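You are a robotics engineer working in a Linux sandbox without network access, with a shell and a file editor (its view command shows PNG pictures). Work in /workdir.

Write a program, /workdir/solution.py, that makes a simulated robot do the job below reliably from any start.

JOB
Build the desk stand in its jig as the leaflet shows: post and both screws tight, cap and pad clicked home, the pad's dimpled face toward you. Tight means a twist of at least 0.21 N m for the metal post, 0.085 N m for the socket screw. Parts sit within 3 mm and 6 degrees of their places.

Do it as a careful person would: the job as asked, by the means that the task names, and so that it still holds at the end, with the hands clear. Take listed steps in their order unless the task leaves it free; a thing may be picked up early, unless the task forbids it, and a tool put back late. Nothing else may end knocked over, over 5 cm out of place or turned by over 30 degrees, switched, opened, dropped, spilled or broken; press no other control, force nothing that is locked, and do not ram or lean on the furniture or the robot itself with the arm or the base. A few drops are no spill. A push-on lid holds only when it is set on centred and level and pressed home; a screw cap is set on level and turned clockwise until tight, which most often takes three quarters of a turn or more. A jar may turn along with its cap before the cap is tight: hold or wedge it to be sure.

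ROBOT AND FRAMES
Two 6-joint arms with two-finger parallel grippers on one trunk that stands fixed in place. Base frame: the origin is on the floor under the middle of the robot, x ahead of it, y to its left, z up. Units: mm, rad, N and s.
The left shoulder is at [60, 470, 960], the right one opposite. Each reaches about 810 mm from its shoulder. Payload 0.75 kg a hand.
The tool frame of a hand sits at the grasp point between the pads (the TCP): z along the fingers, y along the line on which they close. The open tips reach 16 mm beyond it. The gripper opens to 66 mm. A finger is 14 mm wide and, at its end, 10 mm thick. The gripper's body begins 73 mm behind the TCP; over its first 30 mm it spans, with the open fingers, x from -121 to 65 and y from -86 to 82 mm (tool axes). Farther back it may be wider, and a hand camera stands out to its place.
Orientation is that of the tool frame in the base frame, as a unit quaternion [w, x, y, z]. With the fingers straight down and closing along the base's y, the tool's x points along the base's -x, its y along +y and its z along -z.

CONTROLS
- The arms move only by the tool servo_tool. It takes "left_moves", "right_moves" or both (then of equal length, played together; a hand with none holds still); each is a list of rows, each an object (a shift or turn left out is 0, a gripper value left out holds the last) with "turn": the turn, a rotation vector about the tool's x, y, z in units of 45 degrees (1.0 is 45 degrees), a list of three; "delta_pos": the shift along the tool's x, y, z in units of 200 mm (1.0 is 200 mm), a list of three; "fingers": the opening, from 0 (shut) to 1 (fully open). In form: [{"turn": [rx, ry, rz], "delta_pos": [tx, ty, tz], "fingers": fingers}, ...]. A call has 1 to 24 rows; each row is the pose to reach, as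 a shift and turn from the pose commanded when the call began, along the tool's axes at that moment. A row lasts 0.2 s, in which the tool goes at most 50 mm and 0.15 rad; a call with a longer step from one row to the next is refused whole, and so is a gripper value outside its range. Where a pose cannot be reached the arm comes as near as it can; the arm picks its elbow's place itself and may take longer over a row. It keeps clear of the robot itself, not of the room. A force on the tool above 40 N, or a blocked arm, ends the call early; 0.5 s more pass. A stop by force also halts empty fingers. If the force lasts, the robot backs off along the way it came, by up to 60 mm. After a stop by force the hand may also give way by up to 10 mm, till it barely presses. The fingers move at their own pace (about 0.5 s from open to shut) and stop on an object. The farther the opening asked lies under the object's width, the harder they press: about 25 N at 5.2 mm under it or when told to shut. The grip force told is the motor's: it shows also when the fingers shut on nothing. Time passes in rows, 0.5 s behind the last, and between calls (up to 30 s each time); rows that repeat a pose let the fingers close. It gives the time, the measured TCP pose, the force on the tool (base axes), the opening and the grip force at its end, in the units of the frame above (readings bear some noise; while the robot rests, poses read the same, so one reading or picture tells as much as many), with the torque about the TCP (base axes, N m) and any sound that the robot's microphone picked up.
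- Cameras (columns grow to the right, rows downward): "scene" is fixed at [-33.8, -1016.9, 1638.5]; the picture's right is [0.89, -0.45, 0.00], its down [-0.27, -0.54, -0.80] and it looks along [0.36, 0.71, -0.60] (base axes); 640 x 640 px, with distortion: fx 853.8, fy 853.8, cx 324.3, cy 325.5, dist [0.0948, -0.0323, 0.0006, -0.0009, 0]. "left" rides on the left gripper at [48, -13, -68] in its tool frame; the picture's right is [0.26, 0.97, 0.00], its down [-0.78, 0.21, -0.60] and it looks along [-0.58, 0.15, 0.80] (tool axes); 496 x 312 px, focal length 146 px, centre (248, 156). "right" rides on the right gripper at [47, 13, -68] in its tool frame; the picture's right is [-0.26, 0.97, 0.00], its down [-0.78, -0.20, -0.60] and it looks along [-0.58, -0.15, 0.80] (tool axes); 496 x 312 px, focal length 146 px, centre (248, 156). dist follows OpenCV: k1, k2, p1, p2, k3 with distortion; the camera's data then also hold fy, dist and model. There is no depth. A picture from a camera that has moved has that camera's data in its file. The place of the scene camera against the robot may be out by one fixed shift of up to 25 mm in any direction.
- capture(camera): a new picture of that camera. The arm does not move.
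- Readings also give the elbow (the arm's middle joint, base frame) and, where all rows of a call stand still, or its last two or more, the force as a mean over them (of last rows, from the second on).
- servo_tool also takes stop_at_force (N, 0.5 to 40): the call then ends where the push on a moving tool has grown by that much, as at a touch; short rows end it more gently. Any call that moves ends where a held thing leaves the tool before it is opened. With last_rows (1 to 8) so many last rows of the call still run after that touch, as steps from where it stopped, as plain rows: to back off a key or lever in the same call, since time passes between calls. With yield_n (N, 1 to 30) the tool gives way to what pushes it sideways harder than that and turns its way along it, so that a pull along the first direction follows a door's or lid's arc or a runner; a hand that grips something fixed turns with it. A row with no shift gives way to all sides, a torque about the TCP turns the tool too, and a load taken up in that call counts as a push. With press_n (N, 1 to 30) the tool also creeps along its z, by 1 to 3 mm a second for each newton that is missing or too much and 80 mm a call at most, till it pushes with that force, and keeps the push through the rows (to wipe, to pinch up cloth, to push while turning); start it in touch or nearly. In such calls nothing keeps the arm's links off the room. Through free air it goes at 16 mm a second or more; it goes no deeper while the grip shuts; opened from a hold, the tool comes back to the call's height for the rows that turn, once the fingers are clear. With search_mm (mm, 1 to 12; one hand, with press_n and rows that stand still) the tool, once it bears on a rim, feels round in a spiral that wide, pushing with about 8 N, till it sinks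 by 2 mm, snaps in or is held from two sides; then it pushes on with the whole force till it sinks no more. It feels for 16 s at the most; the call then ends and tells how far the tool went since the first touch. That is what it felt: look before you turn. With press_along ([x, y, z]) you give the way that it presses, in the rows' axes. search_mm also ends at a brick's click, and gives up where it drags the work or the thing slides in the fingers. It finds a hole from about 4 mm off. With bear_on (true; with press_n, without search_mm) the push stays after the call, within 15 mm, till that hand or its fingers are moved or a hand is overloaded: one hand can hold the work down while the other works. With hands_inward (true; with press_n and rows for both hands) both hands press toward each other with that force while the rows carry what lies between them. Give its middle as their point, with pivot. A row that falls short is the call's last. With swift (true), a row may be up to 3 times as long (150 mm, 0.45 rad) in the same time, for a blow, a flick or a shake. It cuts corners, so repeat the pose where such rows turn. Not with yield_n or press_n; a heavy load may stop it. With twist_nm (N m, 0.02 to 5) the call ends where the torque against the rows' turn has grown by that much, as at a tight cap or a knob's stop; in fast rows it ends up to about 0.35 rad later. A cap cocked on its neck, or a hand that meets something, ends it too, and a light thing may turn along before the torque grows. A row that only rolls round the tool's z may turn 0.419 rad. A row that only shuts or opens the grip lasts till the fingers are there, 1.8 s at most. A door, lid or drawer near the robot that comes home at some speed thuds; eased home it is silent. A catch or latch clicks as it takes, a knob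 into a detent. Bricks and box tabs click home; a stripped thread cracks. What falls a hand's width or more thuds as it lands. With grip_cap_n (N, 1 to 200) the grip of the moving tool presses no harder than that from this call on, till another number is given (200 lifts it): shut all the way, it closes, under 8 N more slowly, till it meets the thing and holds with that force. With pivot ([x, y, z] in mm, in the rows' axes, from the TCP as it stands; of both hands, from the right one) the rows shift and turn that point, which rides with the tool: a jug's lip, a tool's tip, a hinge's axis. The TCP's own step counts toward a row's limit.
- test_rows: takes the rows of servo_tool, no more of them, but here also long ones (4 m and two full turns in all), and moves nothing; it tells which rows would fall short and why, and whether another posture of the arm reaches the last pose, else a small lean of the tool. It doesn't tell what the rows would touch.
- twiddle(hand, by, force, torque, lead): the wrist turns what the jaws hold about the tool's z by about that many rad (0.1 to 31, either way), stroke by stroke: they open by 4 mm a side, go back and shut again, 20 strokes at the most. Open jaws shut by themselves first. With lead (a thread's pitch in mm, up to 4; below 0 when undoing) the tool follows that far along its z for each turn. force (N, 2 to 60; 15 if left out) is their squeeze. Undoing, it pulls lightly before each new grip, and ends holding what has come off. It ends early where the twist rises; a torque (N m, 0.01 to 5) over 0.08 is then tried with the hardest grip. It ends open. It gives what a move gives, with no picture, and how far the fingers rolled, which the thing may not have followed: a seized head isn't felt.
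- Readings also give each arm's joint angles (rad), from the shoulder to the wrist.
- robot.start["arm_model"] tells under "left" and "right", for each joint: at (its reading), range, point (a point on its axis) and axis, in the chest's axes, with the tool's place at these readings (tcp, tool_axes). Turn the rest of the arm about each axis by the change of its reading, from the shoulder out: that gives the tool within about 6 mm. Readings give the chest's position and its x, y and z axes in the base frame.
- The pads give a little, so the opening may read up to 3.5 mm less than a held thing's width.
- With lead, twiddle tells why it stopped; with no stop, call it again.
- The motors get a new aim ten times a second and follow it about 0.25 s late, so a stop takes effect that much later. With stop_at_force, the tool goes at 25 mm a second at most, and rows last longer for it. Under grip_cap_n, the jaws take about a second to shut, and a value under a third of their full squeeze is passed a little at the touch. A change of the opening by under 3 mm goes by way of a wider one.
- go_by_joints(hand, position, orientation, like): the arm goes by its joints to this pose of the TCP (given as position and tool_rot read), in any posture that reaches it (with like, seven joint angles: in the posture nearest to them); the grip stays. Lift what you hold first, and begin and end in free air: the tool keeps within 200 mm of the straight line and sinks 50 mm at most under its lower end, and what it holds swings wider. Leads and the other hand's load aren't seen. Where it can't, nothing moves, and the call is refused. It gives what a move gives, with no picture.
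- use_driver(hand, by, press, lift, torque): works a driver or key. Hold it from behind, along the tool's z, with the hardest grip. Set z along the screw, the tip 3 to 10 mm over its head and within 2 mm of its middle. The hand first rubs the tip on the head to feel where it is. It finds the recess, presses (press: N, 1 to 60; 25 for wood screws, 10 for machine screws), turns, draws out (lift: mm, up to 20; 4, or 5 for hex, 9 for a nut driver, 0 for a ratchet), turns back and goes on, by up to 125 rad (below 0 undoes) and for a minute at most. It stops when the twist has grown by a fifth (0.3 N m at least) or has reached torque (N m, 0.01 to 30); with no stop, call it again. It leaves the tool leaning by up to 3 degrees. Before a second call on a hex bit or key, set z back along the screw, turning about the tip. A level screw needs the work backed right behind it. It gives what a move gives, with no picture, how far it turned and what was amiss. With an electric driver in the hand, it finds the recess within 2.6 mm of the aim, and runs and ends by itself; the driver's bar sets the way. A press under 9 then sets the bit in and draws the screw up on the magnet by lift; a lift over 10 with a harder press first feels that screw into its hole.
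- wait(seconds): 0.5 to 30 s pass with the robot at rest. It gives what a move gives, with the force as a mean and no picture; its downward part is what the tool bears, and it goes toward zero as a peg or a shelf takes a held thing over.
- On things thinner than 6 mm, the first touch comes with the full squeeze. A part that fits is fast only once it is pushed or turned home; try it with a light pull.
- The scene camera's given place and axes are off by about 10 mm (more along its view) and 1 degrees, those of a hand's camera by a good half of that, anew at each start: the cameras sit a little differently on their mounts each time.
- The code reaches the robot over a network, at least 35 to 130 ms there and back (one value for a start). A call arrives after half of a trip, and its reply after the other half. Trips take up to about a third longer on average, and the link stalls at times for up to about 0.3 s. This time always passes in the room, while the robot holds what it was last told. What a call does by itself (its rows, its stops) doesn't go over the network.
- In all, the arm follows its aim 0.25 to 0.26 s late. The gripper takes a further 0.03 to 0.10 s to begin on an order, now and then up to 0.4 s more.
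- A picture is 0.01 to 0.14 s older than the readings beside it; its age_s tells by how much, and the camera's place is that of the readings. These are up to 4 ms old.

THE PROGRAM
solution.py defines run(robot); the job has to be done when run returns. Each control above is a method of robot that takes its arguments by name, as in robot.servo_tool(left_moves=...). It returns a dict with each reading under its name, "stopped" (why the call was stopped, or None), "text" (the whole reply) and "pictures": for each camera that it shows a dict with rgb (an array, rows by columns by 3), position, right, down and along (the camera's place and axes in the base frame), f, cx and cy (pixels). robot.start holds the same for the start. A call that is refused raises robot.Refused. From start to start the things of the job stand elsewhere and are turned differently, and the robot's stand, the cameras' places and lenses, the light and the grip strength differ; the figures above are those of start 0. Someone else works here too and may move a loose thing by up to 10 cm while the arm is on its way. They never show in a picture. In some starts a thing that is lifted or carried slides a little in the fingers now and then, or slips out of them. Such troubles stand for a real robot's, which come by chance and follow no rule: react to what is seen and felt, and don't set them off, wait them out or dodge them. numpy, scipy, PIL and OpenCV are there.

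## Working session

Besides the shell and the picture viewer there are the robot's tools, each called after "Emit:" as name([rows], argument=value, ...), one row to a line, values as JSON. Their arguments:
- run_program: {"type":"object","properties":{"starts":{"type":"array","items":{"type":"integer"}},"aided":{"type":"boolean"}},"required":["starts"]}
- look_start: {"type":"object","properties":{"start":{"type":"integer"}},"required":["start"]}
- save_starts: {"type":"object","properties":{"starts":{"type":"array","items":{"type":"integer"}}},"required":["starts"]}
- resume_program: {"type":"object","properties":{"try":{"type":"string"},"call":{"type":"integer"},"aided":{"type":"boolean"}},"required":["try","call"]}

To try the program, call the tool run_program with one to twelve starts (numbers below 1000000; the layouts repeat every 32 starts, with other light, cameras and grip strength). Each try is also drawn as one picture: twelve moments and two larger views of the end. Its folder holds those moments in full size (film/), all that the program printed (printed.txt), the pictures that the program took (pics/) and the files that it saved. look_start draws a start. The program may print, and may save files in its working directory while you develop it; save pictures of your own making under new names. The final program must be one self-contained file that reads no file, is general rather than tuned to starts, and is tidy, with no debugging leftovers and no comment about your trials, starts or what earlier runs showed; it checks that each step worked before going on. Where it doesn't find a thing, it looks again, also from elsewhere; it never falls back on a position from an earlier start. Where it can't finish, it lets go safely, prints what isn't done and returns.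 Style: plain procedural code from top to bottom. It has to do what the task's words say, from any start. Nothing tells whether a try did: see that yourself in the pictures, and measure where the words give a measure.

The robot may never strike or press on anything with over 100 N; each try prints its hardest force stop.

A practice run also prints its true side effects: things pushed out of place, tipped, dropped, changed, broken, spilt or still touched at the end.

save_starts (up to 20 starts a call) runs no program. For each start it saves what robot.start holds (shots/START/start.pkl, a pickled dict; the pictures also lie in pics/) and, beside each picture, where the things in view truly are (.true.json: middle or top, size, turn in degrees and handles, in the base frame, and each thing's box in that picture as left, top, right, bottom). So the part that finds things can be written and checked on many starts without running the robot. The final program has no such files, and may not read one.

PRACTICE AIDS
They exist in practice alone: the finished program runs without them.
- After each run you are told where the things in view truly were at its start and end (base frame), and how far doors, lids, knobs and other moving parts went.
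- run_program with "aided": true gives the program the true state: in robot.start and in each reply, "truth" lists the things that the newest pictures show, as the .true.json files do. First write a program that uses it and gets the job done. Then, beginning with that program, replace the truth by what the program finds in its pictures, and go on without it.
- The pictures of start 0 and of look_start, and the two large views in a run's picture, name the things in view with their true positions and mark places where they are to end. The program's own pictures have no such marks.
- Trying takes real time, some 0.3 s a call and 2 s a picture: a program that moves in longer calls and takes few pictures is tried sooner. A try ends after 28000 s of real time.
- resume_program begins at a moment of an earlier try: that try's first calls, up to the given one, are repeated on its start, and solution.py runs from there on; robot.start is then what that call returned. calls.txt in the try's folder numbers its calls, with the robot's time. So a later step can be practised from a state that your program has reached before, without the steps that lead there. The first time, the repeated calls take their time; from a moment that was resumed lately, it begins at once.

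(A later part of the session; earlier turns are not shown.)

```bash
cd /workdir; cat src/p1_geometry.py src/p2_filter.py
```

```text
"""Builds the desk stand of the leaflet in its jig.

The hand cameras are matched against edge models of the parts. One Kalman filter holds the
errors of both arms and the pose of every thing, so a held part and its seat are always
known against each other. Lengths are in mm, angles in rad, poses are 4 x 4 matrices.
"""
import cv2
import numpy as np
from scipy.spatial.transform import Rotation

# ---------------------------------------------------------------- poses

DEG = np.pi / 180
UP = np.array([0., 0., 1.])
DOWN = np.diag([-1., 1., -1.])
FREE = 1e4


def frame(R=np.eye(3), p=(0, 0, 0)):
    T = np.eye(4)
    T[:3, :3], T[:3, 3] = R, p
    return T


def rot_y(a):
    c, s = np.cos(a), np.sin(a)
    return np.array([[c, 0, s], [0, 1, 0], [-s, 0, c]])


def rot_z(a):
    c, s = np.cos(a), np.sin(a)
    return np.array([[c, -s, 0], [s, c, 0], [0, 0, 1]])


def at(x=0., y=0., z=0., yaw=0.):
    return frame(rot_z(yaw), (x, y, z))


def yaw_of(T):
    return np.arctan2(T[1, 0], T[0, 0])


def wrap(a):
    return (a + np.pi) % (2 * np.pi) - np.pi


def invert(T):
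    return frame(T[:3, :3].T, -T[:3, 3] @ T[:3, :3])


def apply(T, points):
    return points @ T[:3, :3].T + T[:3, 3]


def from_twist(d):
    return frame(Rotation.from_rotvec(d[3:]).as_matrix(), d[:3])


def to_twist(T):
    return np.r_[T[:3, 3], Rotation.from_matrix(T[:3, :3]).as_rotvec()]


def adjoint(T):
    A = np.zeros((6, 6))
    A[:3, :3] = A[3:, 3:] = T[:3, :3]
    A[:3, 3:] = np.cross(T[:3, 3], T[:3, :3].T).T
    return A


def spread(side, height, lean, turn):
    """Standard deviations of a pose: mm sideways, mm upward, degrees of lean and of turn."""
    return np.array([side, side, height, lean * DEG, lean * DEG, turn * DEG])


# ---------------------------------------------------------------- the robot

HANDS = ('left', 'right')
OTHER = {'left': 'right', 'right': 'left'}
SIDE = {'left': -1, 'right': 1}
SHOULDER = {'left': np.array([60., 470., 960.]), 'right': np.array([60., -470., 960.])}
UPPER_ARM, FOREARM, WRIST = np.array([59.55, 0., 299.95]), 300., 199.8
JOINT_LOW = np.array([-2.9, -1.7, 0.3, -2.9, 0.15, -2.9])
JOINT_HIGH = np.array([2.9, 1.17, 3.0, 2.9, 2.1, 2.9])
OPENING = 66.
MOUNT = {hand: frame(Rotation.from_matrix([[-.2560 * s, -.7750, -.5778], [.9667, -.2053 * s, -.1530 * s],
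                                           [0, -.5977, .8017]]).as_matrix(), (48, 12.9 * s, -67.6))
         for hand, s in SIDE.items()}
# A finger in tool axes, y counted outward from its gripping face: the hulls of its two halves, its clear edges.
FINGER_BLADE = np.array([[7.3, .2, 16.8], [.4, .1, 16.6], [-2.4, .7, 11.6], [9.7, 3.4, 13.9], [18.2, 21.2, -27.4],
                         [-23, 6.3, -46.4], [22, 7.4, -55], [-26, 7, -64], [22, 7, -62]])
FINGER_ROOT = np.array([[18.2, 21.2, -27.4], [20, 31, -36], [22, 41, -48], [22, 45, -60], [22, 7.4, -55], [0, 9, -62]])
FINGER_EDGES = np.array([[[7.3, .25, 16.77], [.43, .15, 16.55], [3, 1, 8]],
                         [[-2.37, .68, 11.63], [-22.96, 6.29, -46.42], [0, 2, 0]],
                         [[9.67, 3.39, 13.85], [18.15, 21.2, -27.43], [10, 4, -15]],
                         [[5.63, 3.61, -13.82], [10.53, 6.2, -39.86], [14, 5, -25]],
                         [[21.98, 7.41, -55.19], [.26, 9.52, -54.76], [10, 8, -62]],
                         [[13.7, 6.67, -45.32], [20.88, 7.58, -53.01], [22, 6, -42]]])


def chain(hand, q):
    """The tool's pose at joint angles q, each joint's axis and a point on it, and the links' directions."""
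    s, shoulder = SIDE[hand], SHOULDER[hand]
    R1 = rot_z(s * q[0]) @ rot_y(q[1])
    R3 = R1 @ rot_y(q[2]) @ rot_z(s * q[3])
    R5 = R3 @ rot_y(q[4]) @ rot_z(s * q[5])
    elbow = shoulder + R1 @ UPPER_ARM
    wrist = elbow + FOREARM * R3[:, 2]
    axes = np.array([s * UP, R1[:, 1], R1[:, 1], s * R3[:, 2], R3[:, 1], s * R5[:, 2]])
    points = np.array([shoulder, shoulder, elbow, wrist, wrist, wrist])
    links = np.array([(elbow - shoulder) / FOREARM, R3[:, 2], R5[:, 2], R5[:, 0]])
    return frame(R5, wrist + WRIST * R5[:, 2]), axes, points, links


def joints_for(hand, T):
    s, R = SIDE[hand], T[:3, :3]
    w = T[:3, 3] - WRIST * R[:, 2] - SHOULDER[hand]
    upper, crook = np.linalg.norm(UPPER_ARM), np.arctan2(UPPER_ARM[0], UPPER_ARM[2])
    bend = np.arccos(np.clip((w @ w - upper ** 2 - FOREARM ** 2) / (2 * upper * FOREARM), -1, 1))
    waist = np.arctan2(w[1], w[0])
    lean = np.arctan2(np.hypot(w[0], w[1]), w[2]) - np.arctan2(FOREARM * np.sin(bend), upper + FOREARM * np.cos(bend))
    M = (rot_z(waist) @ rot_y(lean + bend)).T @ R
    return np.array([s * waist, lean - crook, bend + crook, s * np.arctan2(M[1, 2], M[0, 2]),
                     np.arccos(np.clip(M[2, 2], -1, 1)), s * np.arctan2(M[2, 1], -M[2, 0])])


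def stretch(hand, T):
    return np.linalg.norm(T[:3, 3] - WRIST * T[:3, 2] - SHOULDER[hand])


# ---------------------------------------------------------------- the things

TABLE = 750.
DISC, BLOCK = 0, 1


def disc(x, y, z0, z1, radius, hole=0., edged=True):
    return DISC, x, y, z0, z1, radius, hole, 0., edged


def block(x, y, z0, z1, length, width, yaw=0., edged=True):
    return BLOCK, x, y, z0, z1, length / 2, width / 2, yaw * DEG, edged


def tower(x, length, top):
    return [block(x, 0, 8, top, length, 33.6)] + [block(x, y, top, top + 5.5, length, 4.5) for y in (-14.55, 14.55)]


BOARD_POSTS = -107.5 + 43 * np.arange(6)
SHAPES = {
    'jig': [block(68, 0, 0, 8, 263, 122)] + tower(136.5, 28, 142) + tower(175.5, 20, 158.5)
    + [block(48.6 * np.cos(a * DEG), 48.6 * np.sin(a * DEG), 8, 12, 5.5, 24, a) for a in (45, 135, 225, 315)]
    + [block(x, -52.3, 8, 13, 6, 11) for x in (-9.4, 9.4)],
    'tray': [block(0, 0, 0, 3, 165, 70)] + [s for x in (-47.5, 47.5) for s in (disc(x, 0, 3, 16, 13), disc(x, 0, 16, 21, 6.5))],
    'board': [block(0, 0, 0, 3, 250, 60)] + [disc(x, 0, 3, 16, 7.5) for x in BOARD_POSTS[:4]]
    + [disc(x, 0, 16, 21, 5.3) for x in BOARD_POSTS[:2]] + [disc(x, 0, 3, 17, 8.2, 3.7) for x in BOARD_POSTS[4:]],
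    'rack': [block(0, -35, 0, 3, 180, 125)],
    'foot': [disc(0, 0, 0, 3.5, 45), block(0, -50, 0, 3.5, 12, 14), disc(0, 0, 3.5, 34.5, 7.8), disc(0, 0, 34.5, 52, 3.6)],
    'weight': [disc(0, 0, 0, 6, 28, 8.3)],
    'dome': [disc(0, 0, 0, 4, 45), disc(0, 0, 4, 14, 38, edged=False), disc(0, 0, 14, 24, 26, edged=False),
             disc(0, 0, 24, 33, 19.5, 7.9)],
    'post': [disc(0, 0, 0, 81, 16), disc(0, 0, 81, 111, 10.6)],
    'sleeve': [disc(0, 0, 0, 80, 20, 17.2)],
    'collar': [disc(0, 0, 0, 19, 21, 11.9), block(30, 0, 0, 12, 30, 17.4), disc(50, 0, 0, 12, 12), disc(50, 0, 12, 30.5, 5.1, 3.2)],
    'cap': [disc(0, 0, 0, 11, 19.6), disc(0, 0, 11, 15, 12, edged=False)],
    'nylon': [disc(0, 0, 0, 2, 12, 5.8)],
    'arm': [disc(0, 0, 0, 12, 12, 6), block(40, 0, 0, 12, 66, 17.5), block(80.3, 0, 0, 12, 17.4, 24), disc(89, 0, 0, 12, 12),
            disc(89, 0, 12, 32, 5.1, 3.2)],
    'cup': [disc(0, 0, 0, 5, 11, 3.2)],
    'screw': [disc(0, 0, 0, 12, 3), disc(0, 0, 12, 18, 4.8)],
    'holder': [disc(0, 0, 0, 12, 12, 6), block(15, 0, 0, 12, 14, 17.5), block(34, 0, 0, 3, 24, 24), block(34, 0, 3, 32, 24, 17.5)],
    'pad': [block(0, 0, 19, 123, 86, 8), block(0, 0, 0, 19, 12, 4)],
}
FIXTURES = ('jig', 'tray', 'board', 'rack')
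ROUND = ('weight', 'dome', 'post', 'sleeve', 'cap', 'nylon', 'cup', 'screw')


def kind_of(name):
    return name.rstrip('12')


def edge_points(solids, eye, step):
    """Points and directions along the edges that the solids show to an eye."""
    points, ways, owners = [], [], []

    def line(a, b, owner):
        a, b = np.array(a, float), np.array(b, float)
        length = np.linalg.norm(b - a)
        n = int(length / step + .5)
        if n:
            points.append(a + np.outer((np.arange(n) + .5) / n, b - a))
            ways.append(np.tile((b - a) / length, (n, 1)))
            owners.append(np.full(n, owner))

    for owner, (form, x, y, z0, z1, a, b, yaw, edged) in enumerate(solids):
        if edged and form == DISC:
            for r in (a, b) if b else (a,):
                t = np.linspace(0, 2 * np.pi, max(12, int(2 * np.pi * r / step)), endpoint=False)
                for z in (z0, z1):
                    points.append(np.c_[x + r * np.cos(t), y + r * np.sin(t), np.full(len(t), z)])
                    ways.append(np.c_[-np.sin(t), np.cos(t), 0 * t])
                    owners.append(np.full(len(t), owner))
            away = np.hypot(eye[0] - x, eye[1] - y)
            for s in (-1, 1) if away > 1.05 * a else ():
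                t = np.arctan2(eye[1] - y, eye[0] - x) + s * np.arccos(a / away)
                foot = x + a * np.cos(t), y + a * np.sin(t)
                line((*foot, z0), (*foot, z1), owner)
        elif edged:
            corners = np.array([[a, b], [-a, b], [-a, -b], [a, -b]]) @ rot_z(yaw)[:2, :2].T + [x, y]
            for i in range(4):
                line((*corners[i], z0), (*corners[i], z1), owner)
                for z in (z0, z1):
                    line((*corners[i], z), (*corners[i - 1], z), owner)
    points, ways, owners = np.vstack(points), np.vstack(ways), np.concatenate(owners)
    tops = np.array([s[4] for s in solids])[owners]
    keep = np.ones(len(points), bool)
    for k, solid in enumerate(solids):
        keep &= (owners == k) | (tops > solid[4] + .3) | (clearance([solid], points) > .05)
    return points[keep], ways[keep]


def clearance(solids, points):
    """How far each point lies outside the solids (below zero: inside)."""
    nearest = np.full(points.shape[:-1], FREE)
    for form, x, y, z0, z1, a, b, yaw, _ in solids:
        p = points[..., :2] - [x, y]
        if form == DISC:
            r = np.hypot(p[..., 0], p[..., 1])
            side = np.maximum(r - a, b - r) if b else r - a
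        else:
            side = (abs(p @ rot_z(yaw)[:2, :2]) - [a, b]).max(-1)
        nearest = np.minimum(nearest, np.maximum(side, np.maximum(z0 - points[..., 2], points[..., 2] - z1)))
    return nearest


def hidden(solids, points, eye, grow):
    """Which points the solids, grown a little, hide from an eye."""
    out = np.zeros(len(points), bool)
    sight = eye - points + 1e-9
    for form, x, y, z0, z1, a, b, yaw, _ in solids:
        u, v = (z0 - grow - points[:, 2]) / sight[:, 2], (z1 + grow - points[:, 2]) / sight[:, 2]
        enter, leave = np.maximum(np.minimum(u, v), 0), np.minimum(np.maximum(u, v), 1)
        p, d = points[:, :2] - [x, y], sight[:, :2]
        if form == DISC:
            dd, pd = (d * d).sum(1), (p * d).sum(1)
            half = np.sqrt(np.maximum(pd * pd - dd * ((p * p).sum(1) - (a + grow) ** 2), 0))
            enter, leave = np.maximum(enter, (-pd - half) / dd), np.minimum(leave, (half - pd) / dd)
            hit = leave > enter
            if b:
                hit &= np.maximum(np.hypot(*(p + d * enter[:, None]).T), np.hypot(*(p + d * leave[:, None]).T)) > b - grow
        else:
            R, size = rot_z(yaw)[:2, :2], np.array([a, b]) + grow
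            u, v = (-size - p @ R) / (d @ R), (size - p @ R) / (d @ R)
            hit = np.minimum(leave, np.maximum(u, v).min(1)) > np.maximum(enter, np.minimum(u, v).max(1))
        out |= hit
    return out


def extent(solids):
    """The middle and the radius of a ball round the solids."""
    ends = np.array([[x + sx * reach, y + sy * reach, z] for form, x, y, z0, z1, a, b, _, _ in solids
                     for reach in [np.hypot(a, b) if form == BLOCK else a]
                     for sx, sy in ((1, 0), (-1, 0), (0, 1), (0, -1)) for z in (z0, z1)])
    middle = (ends.min(0) + ends.max(0)) / 2
    return middle, np.linalg.norm(ends - middle, axis=1).max()


BALL = {kind: extent(solids) for kind, solids in SHAPES.items()}


# ---------------------------------------------------------------- what is known, and how well

NAMES = ('jig', 'tray', 'board', 'rack', 'foot', 'weight1', 'weight2', 'dome', 'post', 'sleeve', 'collar', 'cap',
         'nylon1', 'nylon2', 'arm', 'cup1', 'cup2', 'screw1', 'screw2', 'holder', 'pad')
# The errors of an arm: joint offsets, play in the joints, sag (joint, link that loads it), the camera's seat.
SAG = ((1, 0), (1, 1), (1, 2), (2, 1), (2, 2), (3, 2), (4, 2), (3, 3), (4, 3), (5, 3))
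PLAY, DRIFT = .17 * DEG, .1 * DEG
ARM_SPREAD = np.r_[np.array([1.2, 1.2, 1.2, 2, 2, 2]) * DEG, [PLAY] * 6,
                   np.array([.6, .7, .4, .6, .5, 1.2, 1.2, .4, .4, .4]) * DEG, spread(5, 6.5, .5, .5)]
ARM_SIZE = len(ARM_SPREAD)
SLOT = {hand: i * ARM_SIZE + np.arange(ARM_SIZE) for i, hand in enumerate(HANDS)}
SLOT.update({name: 2 * ARM_SIZE + 6 * i + np.arange(6) for i, name in enumerate(NAMES)})
SIZE = 2 * ARM_SIZE + 6 * len(NAMES)

READING = spread(.07, .07, .05, .05)

state = {}
things = {}


def begin(robot):
    things.clear()
    state.clear()
    state.update(robot=robot, random=np.random.default_rng(0), built=[], command=dict.fromkeys(HANDS), mount={},
                 sounds='', trim={hand: np.zeros(3) for hand in HANDS},
                 errors={hand: np.zeros(ARM_SIZE) for hand in HANDS}, joints={hand: np.zeros(6) for hand in HANDS},
                 cov=np.diag(np.r_[ARM_SPREAD, ARM_SPREAD, np.zeros(6 * len(NAMES))] ** 2))
    take_reply(robot.start)
    for hand in HANDS:
        tool = camera_reading(robot.start['pictures'][hand]) @ invert(MOUNT[hand])
        state['mount'][hand] = frame(p=-apply(invert(tool), np.array(robot.start[hand + '_position']))) @ MOUNT[hand]


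def camera_reading(picture):
    axes = np.array([picture['right'], picture['down'], picture['along']]).T
    return frame(Rotation.from_matrix(axes).as_matrix(), picture['position'])


def joints_at(hand, T, rough, deviation):
    """Joint angles that agree best with a pose reading and with rough angles."""
    q = rough
    for _ in range(2):
        F, axes, points, _ = chain(hand, q)
        J = np.c_[np.cross(axes, T[:3, 3] - points), axes].T / READING[:, None]
        miss = np.r_[T[:3, 3] - F[:3, 3], Rotation.from_matrix(T[:3, :3] @ F[:3, :3].T).as_rotvec()] / READING
        q = q + np.linalg.solve(J.T @ J + np.eye(6) / deviation ** 2, J.T @ miss + (rough - q) / deviation ** 2)
    return q


def take_reply(reply):
    state['reply'] = reply
    for hand in HANDS:
        T = frame(Rotation.from_quat(np.roll(reply[hand + '_tool_rot'], -1)).as_matrix(), reply[hand + '_position'])
        set_joints(hand, joints_at(hand, T, np.delete(reply[hand + '_joint angles'], 2), .04 * DEG))
    return reply


def gap_of(hand):
    return state['reply'][hand + '_finger_gap']


def set_joints(hand, q):
    """Notes new joint readings. The play of each joint that moved is unknown again, and its offset drifts."""
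    moved = abs(q - state['joints'][hand])
    kept = np.exp(-.25 * (moved / PLAY) ** 2)
    offsets, slots, cov = SLOT[hand][:6], SLOT[hand][6:12], state['cov']
    cov[offsets, offsets] += DRIFT ** 2 * np.minimum(moved + moved.mean(), 1)
    cov[slots] *= kept[:, None]
    cov[:, slots] *= kept
    cov[slots, slots] += PLAY ** 2 * (1 - kept ** 2)
    state['errors'][hand][6:12] *= kept
    state['joints'][hand] = q


def error_basis(hand, q):
    _, axes, _, links = chain(hand, q)
    moments = axes @ np.cross(UP, links).T
    basis = np.c_[np.eye(6), np.eye(6), np.zeros((6, len(SAG)))]
    for k, (joint, link) in enumerate(SAG):
        basis[joint, 12 + k] = moments[joint, link]
    return basis


def locate(name):
    """The true pose of a hand, a thing or the room (None), and how it hangs on the filter's state."""
    J = np.zeros((6, SIZE))
    if name is None:
        return np.eye(4), J
    if name in HANDS:
        q = state['joints'][name]
        basis = error_basis(name, q)
        T, axes, points, _ = chain(name, q + basis @ state['errors'][name][:-6])
        J[:, SLOT[name][:-6]] = np.c_[np.cross(points, axes), axes].T @ basis
        return T, J
    T, J = locate(things[name]['on'])
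    T = T @ things[name]['pose']
    J[:, SLOT[name]] = adjoint(T)
    return T, J


def pose_of(name):
    return pose_of(things[name]['on']) @ things[name]['pose'] if name in things else locate(name)[0]


def camera_seat(hand):
    d = state['errors'][hand][-6:]
    return frame(from_twist(d)[:3, :3] @ MOUNT[hand][:3, :3], MOUNT[hand][:3, 3] + d[:3])


def locate_camera(hand):
    T, J = locate(hand)
    seat = camera_seat(hand)
    J[:, SLOT[hand][-6:]] = adjoint(T @ frame(p=seat[:3, 3]))
    return T @ seat, J


def correct(J, information, twist):
    """Kalman step for a measured twist that hangs on the state by J."""
    PJ = state['cov'] @ J.T
    gain = PJ @ np.linalg.solve(np.eye(6) + information @ J @ PJ, information)
    change, cov = gain @ twist, state['cov'] - gain @ PJ.T
    state['cov'] = (cov + cov.T) / 2
    for hand in HANDS:
        state['errors'][hand] += change[SLOT[hand]]
    for name, thing in things.items():
        thing['pose'] = thing['pose'] @ from_twist(change[SLOT[name]])


def loosen(name, deviations, axes=np.eye(4)):
    """Adds doubt to a thing's pose, given in axes that are placed in the thing's own frame."""
    A = adjoint(axes)
    state['cov'][np.ix_(SLOT[name], SLOT[name])] += A @ np.diag(deviations ** 2) @ A.T


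def put(name, on, pose, deviations):
    """Starts a thing afresh at a pose on another one."""
    things[name] = {'on': on, 'pose': pose}
    state['cov'][SLOT[name]] = 0
    state['cov'][:, SLOT[name]] = 0
    loosen(name, deviations)


def hand_over(name, on):
    """From now on the thing rides on another one, or on a hand, or on the room."""
    (T, J), (base, base_J) = locate(name), locate(on)
    A = np.eye(SIZE)
    A[SLOT[name]] = adjoint(invert(T)) @ (J - base_J)
    state['cov'] = A @ state['cov'] @ A.T
    things[name] = {'on': on, 'pose': invert(base) @ T}


def pin(name, spot, base, place, deviations):
    """Tells the filter that a spot of a thing lies at a place of its base, within the deviations."""
    (T, J), (B, base_J) = locate(name), locate(base)
    T, B = T @ spot, B @ place
    correct(adjoint(invert(B)) @ (J - base_J), np.diag(deviations ** -2.), -to_twist(invert(B) @ T))


def doubt(name, base, spot=np.eye(4)):
    """Standard deviations of a spot of a thing against its base."""
    (T, J), (_, base_J) = locate(name), locate(base)
    J = adjoint(invert(T @ spot)) @ (J - base_J)
    return np.sqrt(np.diag(J @ state['cov'] @ J.T))
```

```bash
cd /workdir; cat src/p3_sight.py src/p5_finding.py
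```

```text
# ---------------------------------------------------------------- seeing

def project(view, points):
    """Pixels of points given in the camera's frame."""
    return view['f'] * points[..., :2] / np.maximum(points[..., 2:], 1) + view['centre']


def sample(image, pixels, way=cv2.INTER_LINEAR):
    pixels = pixels.astype(np.float32)
    return cv2.remap(image, pixels[..., 0], pixels[..., 1], way, borderMode=cv2.BORDER_REPLICATE)


def finger_points(points, side, gap):
    return (points + [0, gap / 2, 0]) * [1, side, 1]


def view_from(hand, picture):
    """A picture made ready for matching: its gradients, its thin edges and the pixels free of the fingers."""
    view = {'hand': hand, 'rgb': picture['rgb'], 'gap': gap_of(hand), 'f': picture['f'],
            'centre': np.array([picture['cx'], picture['cy']]) - .5,
            'joints': joints_at(hand, camera_reading(picture) @ invert(state['mount'][hand]), state['joints'][hand], .07 * DEG)}
    smooth = cv2.GaussianBlur(255 * (picture['rgb'].astype(np.float32) / 255) ** .8, (0, 0), .7)
    gx, gy = view['gradient'] = cv2.Sobel(smooth, -1, 1, 0) / 8, cv2.Sobel(smooth, -1, 0, 1) / 8
    double = np.dstack([(gx * gx - gy * gy).mean(2), 2 * (gx * gy).mean(2)])
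    strength, angle = np.hypot(double[..., 0], double[..., 1]) ** .5, np.arctan2(double[..., 1], double[..., 0]) / 2
    grid, step = np.dstack(np.mgrid[:angle.shape[0], :angle.shape[1]][::-1]), np.dstack([np.cos(angle), np.sin(angle)])
    ridge = (strength > 2) & (strength >= sample(strength, grid + step)) & (strength >= sample(strength, grid - step))
    covered = np.zeros(angle.shape, np.uint8)
    for side in (-1, 1):
        for half in (FINGER_BLADE, FINGER_ROOT):
            hull = project(view, apply(invert(camera_seat(hand)), finger_points(half, side, view['gap'])))
            cv2.fillConvexPoly(covered, cv2.convexHull(hull.round().astype(np.int32)), 1)
    view['free'] = cv2.dilate(covered, np.ones((5, 5))) == 0
    view['edges'] = (double * (view['free'] * ridge / (strength * (strength + 8) + 1e-6))[..., None]).astype(np.float32)
    colour = cv2.GaussianBlur(picture['rgb'].astype(np.float32), (0, 0), .6)
    green = (colour[..., 1] - colour[..., 0]) / (colour[..., 1] + 15)
    mat = view['free'] & (green > .25) & (colour[..., 1] > 70)
    mat_green, mat_light = (np.median(green[mat]), np.median(colour[mat, 1])) if mat.sum() > 300 else (.5, 160)
    dark = np.clip((.8 - colour[..., 1] / mat_light) / .25, 0, 1)
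    spot = np.clip(2.5 * (1 - colour[..., 1] / (cv2.medianBlur(picture['rgb'][..., 1].copy(), 21) + 1.)), 0, 1)
    view['tones'] = np.dstack([np.clip(2 * green / mat_green - .6, 0, 1) * (1 - dark), dark, spot, view['free']]).astype(np.float32)
    return view


def snapshot(hand):
    view = view_from(hand, state['robot'].capture(camera=hand)['pictures'][hand])
    set_joints(hand, view['joints'])
    return view


def finger_outline(view, seat):
    """Pixels along the clear edges of the open fingers, their outward normals, and which are the long ones."""
    pixels, normals, long = [], [], []
    for side in (-1, 1):
        near = side == SIDE[view['hand']]
        for k, edge in enumerate(FINGER_EDGES):
            if near and k == 3:
                continue
            a, b, inner = apply(invert(seat), finger_points(edge, side, view['gap']))
            share = (.25 if near else .6) if k == 4 else 1
            line = project(view, a + np.outer(np.linspace(0, share, 16 if k else 4), b - a))
            normal = (line[-1] - line[0])[::-1] * [-1, 1] / np.linalg.norm(line[-1] - line[0])
            pixels.append(line)
            normals += [normal * np.sign(normal @ (line[0] - project(view, inner)))] * len(line)
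            long += [k < 3] * len(line)
    return np.vstack(pixels), np.array(normals), np.array(long)


def seat_camera(view):
    """Finds how the camera sits on its hand from the outline of the fingers."""
    hand = view['hand']
    grey = cv2.GaussianBlur(view['rgb'].astype(np.float32).mean(2), (0, 0), .6)
    flat = cv2.GaussianBlur(np.clip(grey, 30, 90), (0, 0), 2)
    place = frame(p=MOUNT[hand][:3, 3])

    def outline(d):
        return finger_outline(view, place @ from_twist(d) @ invert(place) @ MOUNT[hand])

    def contrast(d):
        pixels, normals, long = outline(d)
        return (sample(flat, (pixels + 4 * normals)[None, long]) - sample(flat, (pixels - 4 * normals)[None, long])).mean()

    d = np.zeros(6)
    for step, n in ((4, 3), (2, 1), (1, 1)):
        d = max((d + np.r_[shift * step, 0, 0, 0] for shift in np.mgrid[-n:n + 1, -n:n + 1, -n:n + 1].reshape(3, -1).T), key=contrast)
    prior = np.diag(ARM_SPREAD[-6:] ** -2.)
    for reach in (7, 5, 4, 3, 3, 2, 2):
        pixels, normals, _ = outline(d)
        steps = np.arange(-reach - 1, reach + 1.01, .25)
        profile = sample(grey, pixels[:, None] + steps[:, None] * normals[:, None])
        rise, steps = profile[:, 4:] - profile[:, :-4], steps[2:-2]
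        merit = rise * (sample(grey, pixels[:, None] + (steps[:, None] - 3) * normals[:, None]) < 80)
        best = merit.argmax(1)
        peak = np.maximum(rise - rise[np.arange(len(best)), best, None] / 2, 0) * (abs(steps - steps[best, None]) < 2.1)
        offset = (peak * steps).sum(1) / (peak.sum(1) + 1e-9)
        inside = ((pixels > 5) & (pixels < np.array(grey.shape[::-1]) - 6)).all(1)
        weight = inside * (merit.max(1) > 12) / (1 + (3 * offset / reach) ** 2) ** 2
        H = np.array([((outline(d + 1e-4 * e)[0] - pixels) * normals).sum(1) / 1e-4 for e in np.eye(6)]).T
        information = H.T @ (H * weight[:, None])
        d = d + np.linalg.solve(information + prior, H.T @ (weight * offset) - prior @ d)
    state['errors'][hand][-6:] = d
    state['cov'][np.ix_(SLOT[hand][-6:], SLOT[hand][-6:])] = (
        np.linalg.inv(information + prior) + np.diag(spread(.3, .4, .1, .1) ** 2))


def visible_edges(view, camera, name, pose, margin=2.):
    """The edge points of a thing that the view shows: points, their directions and their weights."""
    solids, (middle, radius) = SHAPES[kind_of(name)], BALL[kind_of(name)]
    seen = invert(camera) @ pose
    eye = invert(seen)[:3, 3]
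    distance = np.linalg.norm(eye - middle)
    step = max(1.2, distance / 75, radius / 40)
    points, ways = edge_points(solids, eye, step)
    ahead = apply(seen, points)
    pixels = project(view, ahead)
    keep = (ahead[:, 2] > 20) & ((pixels > 4) & (pixels < np.array(view['free'].shape[::-1]) - 5)).all(1)
    keep[keep] = view['free'][tuple(pixels[keep].round().astype(int).T[::-1])]
    keep[keep] = ~hidden(solids, points[keep], eye, -.15)
    for other in things:
        if other != name and keep.any():
            into = invert(pose_of(other)) @ pose
            other_middle, other_radius = BALL[kind_of(other)]
            way = apply(invert(into), other_middle) - eye
            along = np.clip(way @ (middle - eye) / distance ** 2, 0, 1)
            if np.linalg.norm(way - along * (middle - eye)) < other_radius + radius:
                grow = margin if {things[other]['on'], things.get(name, {}).get('on')} & set(HANDS) else -.15
                keep[keep] = ~hidden(SHAPES[kind_of(other)], apply(into, points[keep]), apply(into, eye), grow)
    points, ways = points[keep], ways[keep]
    length = np.linalg.norm(project(view, apply(seen, points + step * ways)) - pixels[keep], axis=1)
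    return points, ways, np.minimum(length / 1.8, 1)


def edge_layout(view, seen, points, ways):
    """Pixels and normals of edge points, and how the pixels move with a twist of the thing."""
    ahead = apply(seen, points)
    pixels = project(view, ahead)
    lens = np.zeros((len(points), 2, 3))
    lens[:, 0, 0] = lens[:, 1, 1] = 1
    lens[:, :, 2] = -ahead[:, :2] / ahead[:, 2:]
    lens = (lens * view['f'] / ahead[:, 2, None, None]) @ seen[:3, :3]
    along = np.einsum('nij,nj->ni', lens, ways)
    normals = along[:, ::-1] * [-1, 1] / (np.linalg.norm(along, axis=1, keepdims=True) + 1e-9)
    return pixels, normals, np.concatenate([lens, np.cross(points[:, None], lens)], axis=2)


def doubled(normals):
    return np.stack([normals[..., 0] ** 2 - normals[..., 1] ** 2, 2 * normals[..., 0] * normals[..., 1]], axis=-1)


def widened(edges, blur):
    edges = cv2.GaussianBlur(edges, (0, 0), blur) * (2.5 * blur)
    return edges / np.maximum(1, np.hypot(edges[..., :1], edges[..., 1:]))


def edge_offsets(view, pixels, normals, width):
    """How far along its normal the nearest fitting edge lies from each pixel, and how clear it is."""
    steps = np.arange(-np.ceil(5 * width + 2), np.ceil(5 * width + 2) + 1) / 2
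    gx, gy = (sample(g, pixels[:, None] + steps[:, None] * normals[:, None], cv2.INTER_CUBIC) for g in view['gradient'])
    nx, ny = normals[:, 0, None, None], normals[:, 1, None, None]
    along, across = np.sqrt(((gx * nx + gy * ny) ** 2).mean(2)), np.sqrt(((gy * nx - gx * ny) ** 2).mean(2))
    middle = along[:, 1:-1]
    peak = (middle > along[:, :-2]) & (middle >= along[:, 2:]) & (across[:, 1:-1] < .6 * middle) & (middle > 2)
    merit = peak * middle / (middle + 20) * np.exp(-.5 * (steps[1:-1] / (width + .4)) ** 2)
    best, rows = merit.argmax(1), np.arange(len(pixels))
    a, b, c = (along[rows, best + k] for k in range(3))
    return steps[best + 1] + .25 * (a - c) / np.minimum(a - 2 * b + c, -1e-6), peak[rows, best] * b / (b + 8)


def search(view, seen, edges, cov):
    """The twist, within the doubt, that lays the edge points best on the picture's edges."""
    random = state['random']
    points, ways, weights = (e[::len(edges[0]) // 130 + 1] for e in edges)
    pixels, normals, motion = edge_layout(view, seen, points, ways)
    values, vectors = np.linalg.eigh(cov)
    root = vectors * np.sqrt(np.maximum(values, 0))
    effect = np.einsum('ni,nij->nj', normals, motion) @ root * np.sqrt(weights / weights.sum())[:, None]
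    _, sizes, basis = np.linalg.svd(effect, full_matrices=False)
    root, sizes = (root @ basis.T)[:, sizes > .5], sizes[sizes > .5]
    if not len(sizes):
        return np.zeros(6)
    count = int(np.clip(30 * np.prod(np.maximum(sizes, 1)), 200, 3000))
    trials = random.normal(0, 1.3, (count, len(sizes)))
    blur = np.clip(sizes[0] / 4, 1.2, 4)
    for _ in range(4):
        moved = pixels + (motion.reshape(-1, 6) @ root @ trials.T).T.reshape(len(trials), -1, 2)
        fit = (sample(widened(view['edges'], blur), moved) * doubled(normals)).sum(2) @ weights / weights.sum()
        best = trials[np.argsort(.004 * (trials ** 2).sum(1) - fit)[:24]]
        trials = np.vstack([best] + [best + random.normal(0, 1, best.shape) * np.minimum(.7 * blur / sizes, .6) for _ in range(14)])
        blur = max(.9, .65 * blur)
    return root @ best[0]


def match(view, camera, name, pose, cov):
    """Fits a thing's edges to a view. Gives the twist to the fit, its information, its support and its size."""
    edges = visible_edges(view, camera, name, pose)
    if edges[2].sum() < 8:
        return None
    twist = search(view, invert(camera) @ pose, edges, cov)
    points, ways, weights = visible_edges(view, camera, name, pose @ from_twist(twist))
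    if weights.sum() < 8:
        return None
    for width in (1.1, .9, .7, .6, .6):
        pixels, normals, motion = edge_layout(view, invert(camera) @ pose @ from_twist(twist), points, ways)
        offsets, clear = edge_offsets(view, pixels, normals, width)
        H = np.einsum('ni,nij->nj', normals, motion)
        weight = weights * clear / (1 + (offsets / (1.3 * width)) ** 2) ** 2
        information, pull = H.T @ (H * weight[:, None]), H.T @ (weight * (offsets + H @ twist))
        twist = cov @ np.linalg.solve(np.eye(6) + 4 * information @ cov, 4 * pull)
    support = (weights * clear * np.exp(-.5 * (offsets / .8) ** 2)).sum() / weights.sum()
    measured = twist + np.linalg.solve(information + np.diag(spread(100, 100, 200, 200) ** -2.), pull - information @ twist)
    return {'twist': measured, 'fit': twist, 'information': information, 'support': support, 'size': weights.sum()}


def track(view, name, least=.25):
    """Refines a thing's pose, and the arm's errors, by a view. Gives the match, None where it isn't in view."""
    (camera, camera_J), (pose, J) = locate_camera(view['hand']), locate(name)
    middle, radius = BALL[kind_of(name)]
    way = apply(invert(pose), camera[:3, 3]) - middle
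    distance = np.linalg.norm(way)
    if distance > 25 * radius or distance > 450 + radius or apply(invert(camera) @ pose, middle)[2] < -radius:
        return None
    J = adjoint(invert(pose)) @ (J - camera_J)
    # What the edge models themselves are good for: little doubt across the line of sight, more along it.
    slack = np.diag(spread(.15 + distance / 600, .15 + distance / 600, 30 / radius, 20 / radius) ** 2)
    slack[:3, :3] += np.outer(way, way) * (.006 + .3 / (radius + 8)) ** 2
    slack = adjoint(frame(p=middle)) @ slack @ adjoint(frame(p=middle)).T
    found = match(view, camera, name, pose, J @ state['cov'] @ J.T + slack)
    if found and found['support'] > least:
        correct(J, np.linalg.solve(np.eye(6) + found['information'] @ slack, found['information']), found['twist'])
    return found


def look(hand, *names):
    """Takes a picture and tracks the fixtures, what is built and the named things. Gives their support."""
    view = snapshot(hand)
    support = {}
    for name in dict.fromkeys([name for name in (*FIXTURES, *state['built']) if name not in names] + list(names)):
        found = track(view, name) if name in things else None
        support[name] = found['support'] if found else None
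    return support


# ---------------------------------------------------------------- finding

CELL = 2.
BENCH = (230, 790, -610, 450)
ANY_WAY = np.arange(0, 360, 7.5) * DEG
ACROSS = np.arange(-130, -49, 2.) * DEG
# How the tones (mat, dark, darker than all round, and a constant) speak for a thing: on its top and round its foot.
TONES = dict.fromkeys(('foot', 'dome', 'sleeve', 'collar', 'cap', 'holder', 'pad'), ((0, 1, 0, 0), (0, -1, 0, 0)))
TONES.update(dict.fromkeys(FIXTURES + ('leaflet',), ((-1, -1, 0, 1), (1, 0, 0, -1))))
TONES.update(dict.fromkeys(('post', 'weight', 'nylon', 'cup'), ((-1, -1, 0, 1), (0, -1, 0, 0))))
TONES.update(arm=((-1, 0, 0, 1), (1, 0, 0, -1)), screw=((0, 0, 2, 0), (0, -1, -2, 0)))


def recall(view):
    """Sets the arm's readings back to those of an earlier view and gives the camera's pose."""
    set_joints(view['hand'], view['joints'])
    return locate_camera(view['hand'])[0]


def plan_view(views, height, box, blur):
    """The views' edges, as doubled angles, and their colour, laid on a level plane and averaged."""
    xs, ys = np.arange(box[0], box[1], CELL), np.arange(box[2], box[3], CELL)
    grid = np.dstack([*np.meshgrid(xs, ys, indexing='ij'), np.full((len(xs), len(ys)), height)]).astype(np.float32)
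    edges, tones, cover = 0, 0, 1e-3
    for view in views:
        camera = view['camera']
        rows, columns = np.nonzero(view['edges'].any(2))
        double = view['edges'][rows, columns] @ [1, 1j]
        angle = np.angle(double) / 2
        ends = []
        for shift in (0, 1):
            pixels = np.c_[columns - shift * np.sin(angle), rows + shift * np.cos(angle)]
            rays = np.c_[(pixels - view['centre']) / view['f'], np.ones(len(rows))] @ camera[:3, :3].T
            ends.append((camera[:2, 3] + rays[:, :2] * (camera[2, 3] - height) / np.maximum(-rays[:, 2:], .05)) @ [1, 1j])
        way = ends[1] - ends[0]
        i, j = ((ends[0].real - box[0]) / CELL).round().astype(int), ((ends[0].imag - box[2]) / CELL).round().astype(int)
        on = (i >= 0) & (i < len(xs)) & (j >= 0) & (j < len(ys))
        marks = (abs(double) * way ** 2 / (abs(way) * CELL + 1e-9))[on]
        laid = np.dstack([np.bincount((i * len(ys) + j)[on], part, grid.size // 3).reshape(grid.shape[:2])
                          for part in (marks.real, marks.imag)]).astype(np.float32)
        ahead = apply(invert(camera).astype(np.float32), grid)
        shown = cv2.remap(view['tones'], *project(view, ahead).astype(np.float32).transpose(2, 0, 1), cv2.INTER_LINEAR)
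        weight = shown[..., 3:] * (np.clip((camera[2, 3] - height) / np.linalg.norm(ahead, axis=2), 0, 1) ** 4)[..., None]
        edges, tones, cover = edges + weight * widened(laid, blur / CELL), tones + weight * shown[..., :3], cover + weight
    return (edges / (cover + .1)).astype(np.float32), (tones / cover).astype(np.float32)


def template(kind):
    """What a kind of thing shows in plan views: level edges with their weights, points on its top, points round its foot."""
    solids, (middle, radius) = SHAPES[kind], BALL[kind]
    points, ways = edge_points(solids, (0, 0, FREE), max(2., radius / 9))
    points, ways = points[ways[:, 2] == 0], ways[ways[:, 2] == 0] @ [1, 1j, 0]
    eyes = [np.array([150 * np.cos(a), 150 * np.sin(a), 300]) for a in np.arange(6) * 60 * DEG]
    weights = np.mean([~hidden(solids, points, eye, -.15) for eye in eyes], axis=0) ** 2
    span = np.linspace(-radius - 7, radius + 7, 41)
    floor = np.c_[np.repeat(span, 41) + middle[0], np.tile(span, 41) + middle[1], np.zeros(41 * 41)]
    tops = np.vstack([floor[clearance([s], floor + (s[4] - 1.2) * UP) < -1] + s[4] * UP for s in solids if s[8]])
    tops = tops[~hidden(solids, tops, FREE * UP, -.15)]
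    away = clearance([s[:3] + (-FREE, FREE) + s[5:] for s in solids], floor)
    around = floor[(away > 3) & (away < 5 + radius / 12)]
    keep = weights > .1
    return points[keep], ways[keep], weights[keep] / weights[keep].sum(), tops[::len(tops) // 25 + 1], around[::len(around) // 25 + 1]


def sightings(kind, plans, box, yaws, base=TABLE, count=4):
    """The free places in a box where a kind of thing fits the plan views best: (merit, pose)."""
    points, ways, weights, tops, around = template(kind)
    border = int(2 * BALL[kind][1] / CELL) + 8
    shape = plans(base)[0].shape[:2]
    padded = {}

    def add(merit, points, yaw, layer, shares):
        cells = (points @ rot_z(yaw).T / CELL).round().astype(int) + border
        for (i, j, _), height, share in zip(cells, base + np.round(points[:, 2] / 3) * 3, np.broadcast_to(shares, len(points))):
            if (height, layer) not in padded:
                edges, tones = plans(height)
                image = edges[..., layer] if layer < 2 else tones @ np.float32(TONES[kind][layer - 2][:3]) + TONES[kind][layer - 2][3]
                padded[height, layer] = cv2.copyMakeBorder(np.ascontiguousarray(image), *[border] * 4, cv2.BORDER_CONSTANT)
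            cv2.scaleAdd(padded[height, layer][i:i + shape[0], j:j + shape[1]], share, merit, merit)

    best, best_yaw = np.full(shape, -1, np.float32), np.zeros(shape)
    for yaw in yaws:
        merit = np.zeros(shape, np.float32)
        double = weights * (ways * np.exp(1j * yaw)) ** 2
        add(merit, points, yaw, 0, double.real)
        add(merit, points, yaw, 1, double.imag)
        add(merit, tops, yaw, 2, .3 / len(tops))
        add(merit, around, yaw, 3, .3 / len(around))
        best_yaw[merit > best] = yaw
        best = np.maximum(best, merit)
    found = []
    for _ in range(150):
        i, j = np.unravel_index(best.argmax(), shape)
        pose = at(box[0] + i * CELL, box[2] + j * CELL, base, best_yaw[i, j])
        if abs(ground(pose[:3, 3]) - base) < 4 and room_for(kind, pose) > -2:
            found.append((best[i, j], pose))
        cv2.circle(best, (int(j), int(i)), 5, -1, -1)
        if len(found) == count:
            break
    return found


def ground(point):
    """The height of the table or of the plate that lies at a point."""
    for name in FIXTURES:
        plate = SHAPES[name][0]
        if name in things and clearance([plate], apply(invert(pose_of(name)), point) * [1, 1, 0]) <= 0:
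            return TABLE + plate[4]
    return TABLE


def room_for(kind, pose, but=()):
    """How far the side of a thing at a pose stays from the known things."""
    points = edge_points([s[:8] + (True,) for s in SHAPES[kind]], (0, 0, FREE), 4.)[0]
    points = apply(pose, np.c_[points[:, :2], np.maximum(points[:, 2], 2.5 if kind in FIXTURES else 9)])
    return min([FREE] + [clearance(SHAPES[kind_of(name)], apply(invert(pose_of(name)), points)).min()
                         for name in things if name not in but])
```

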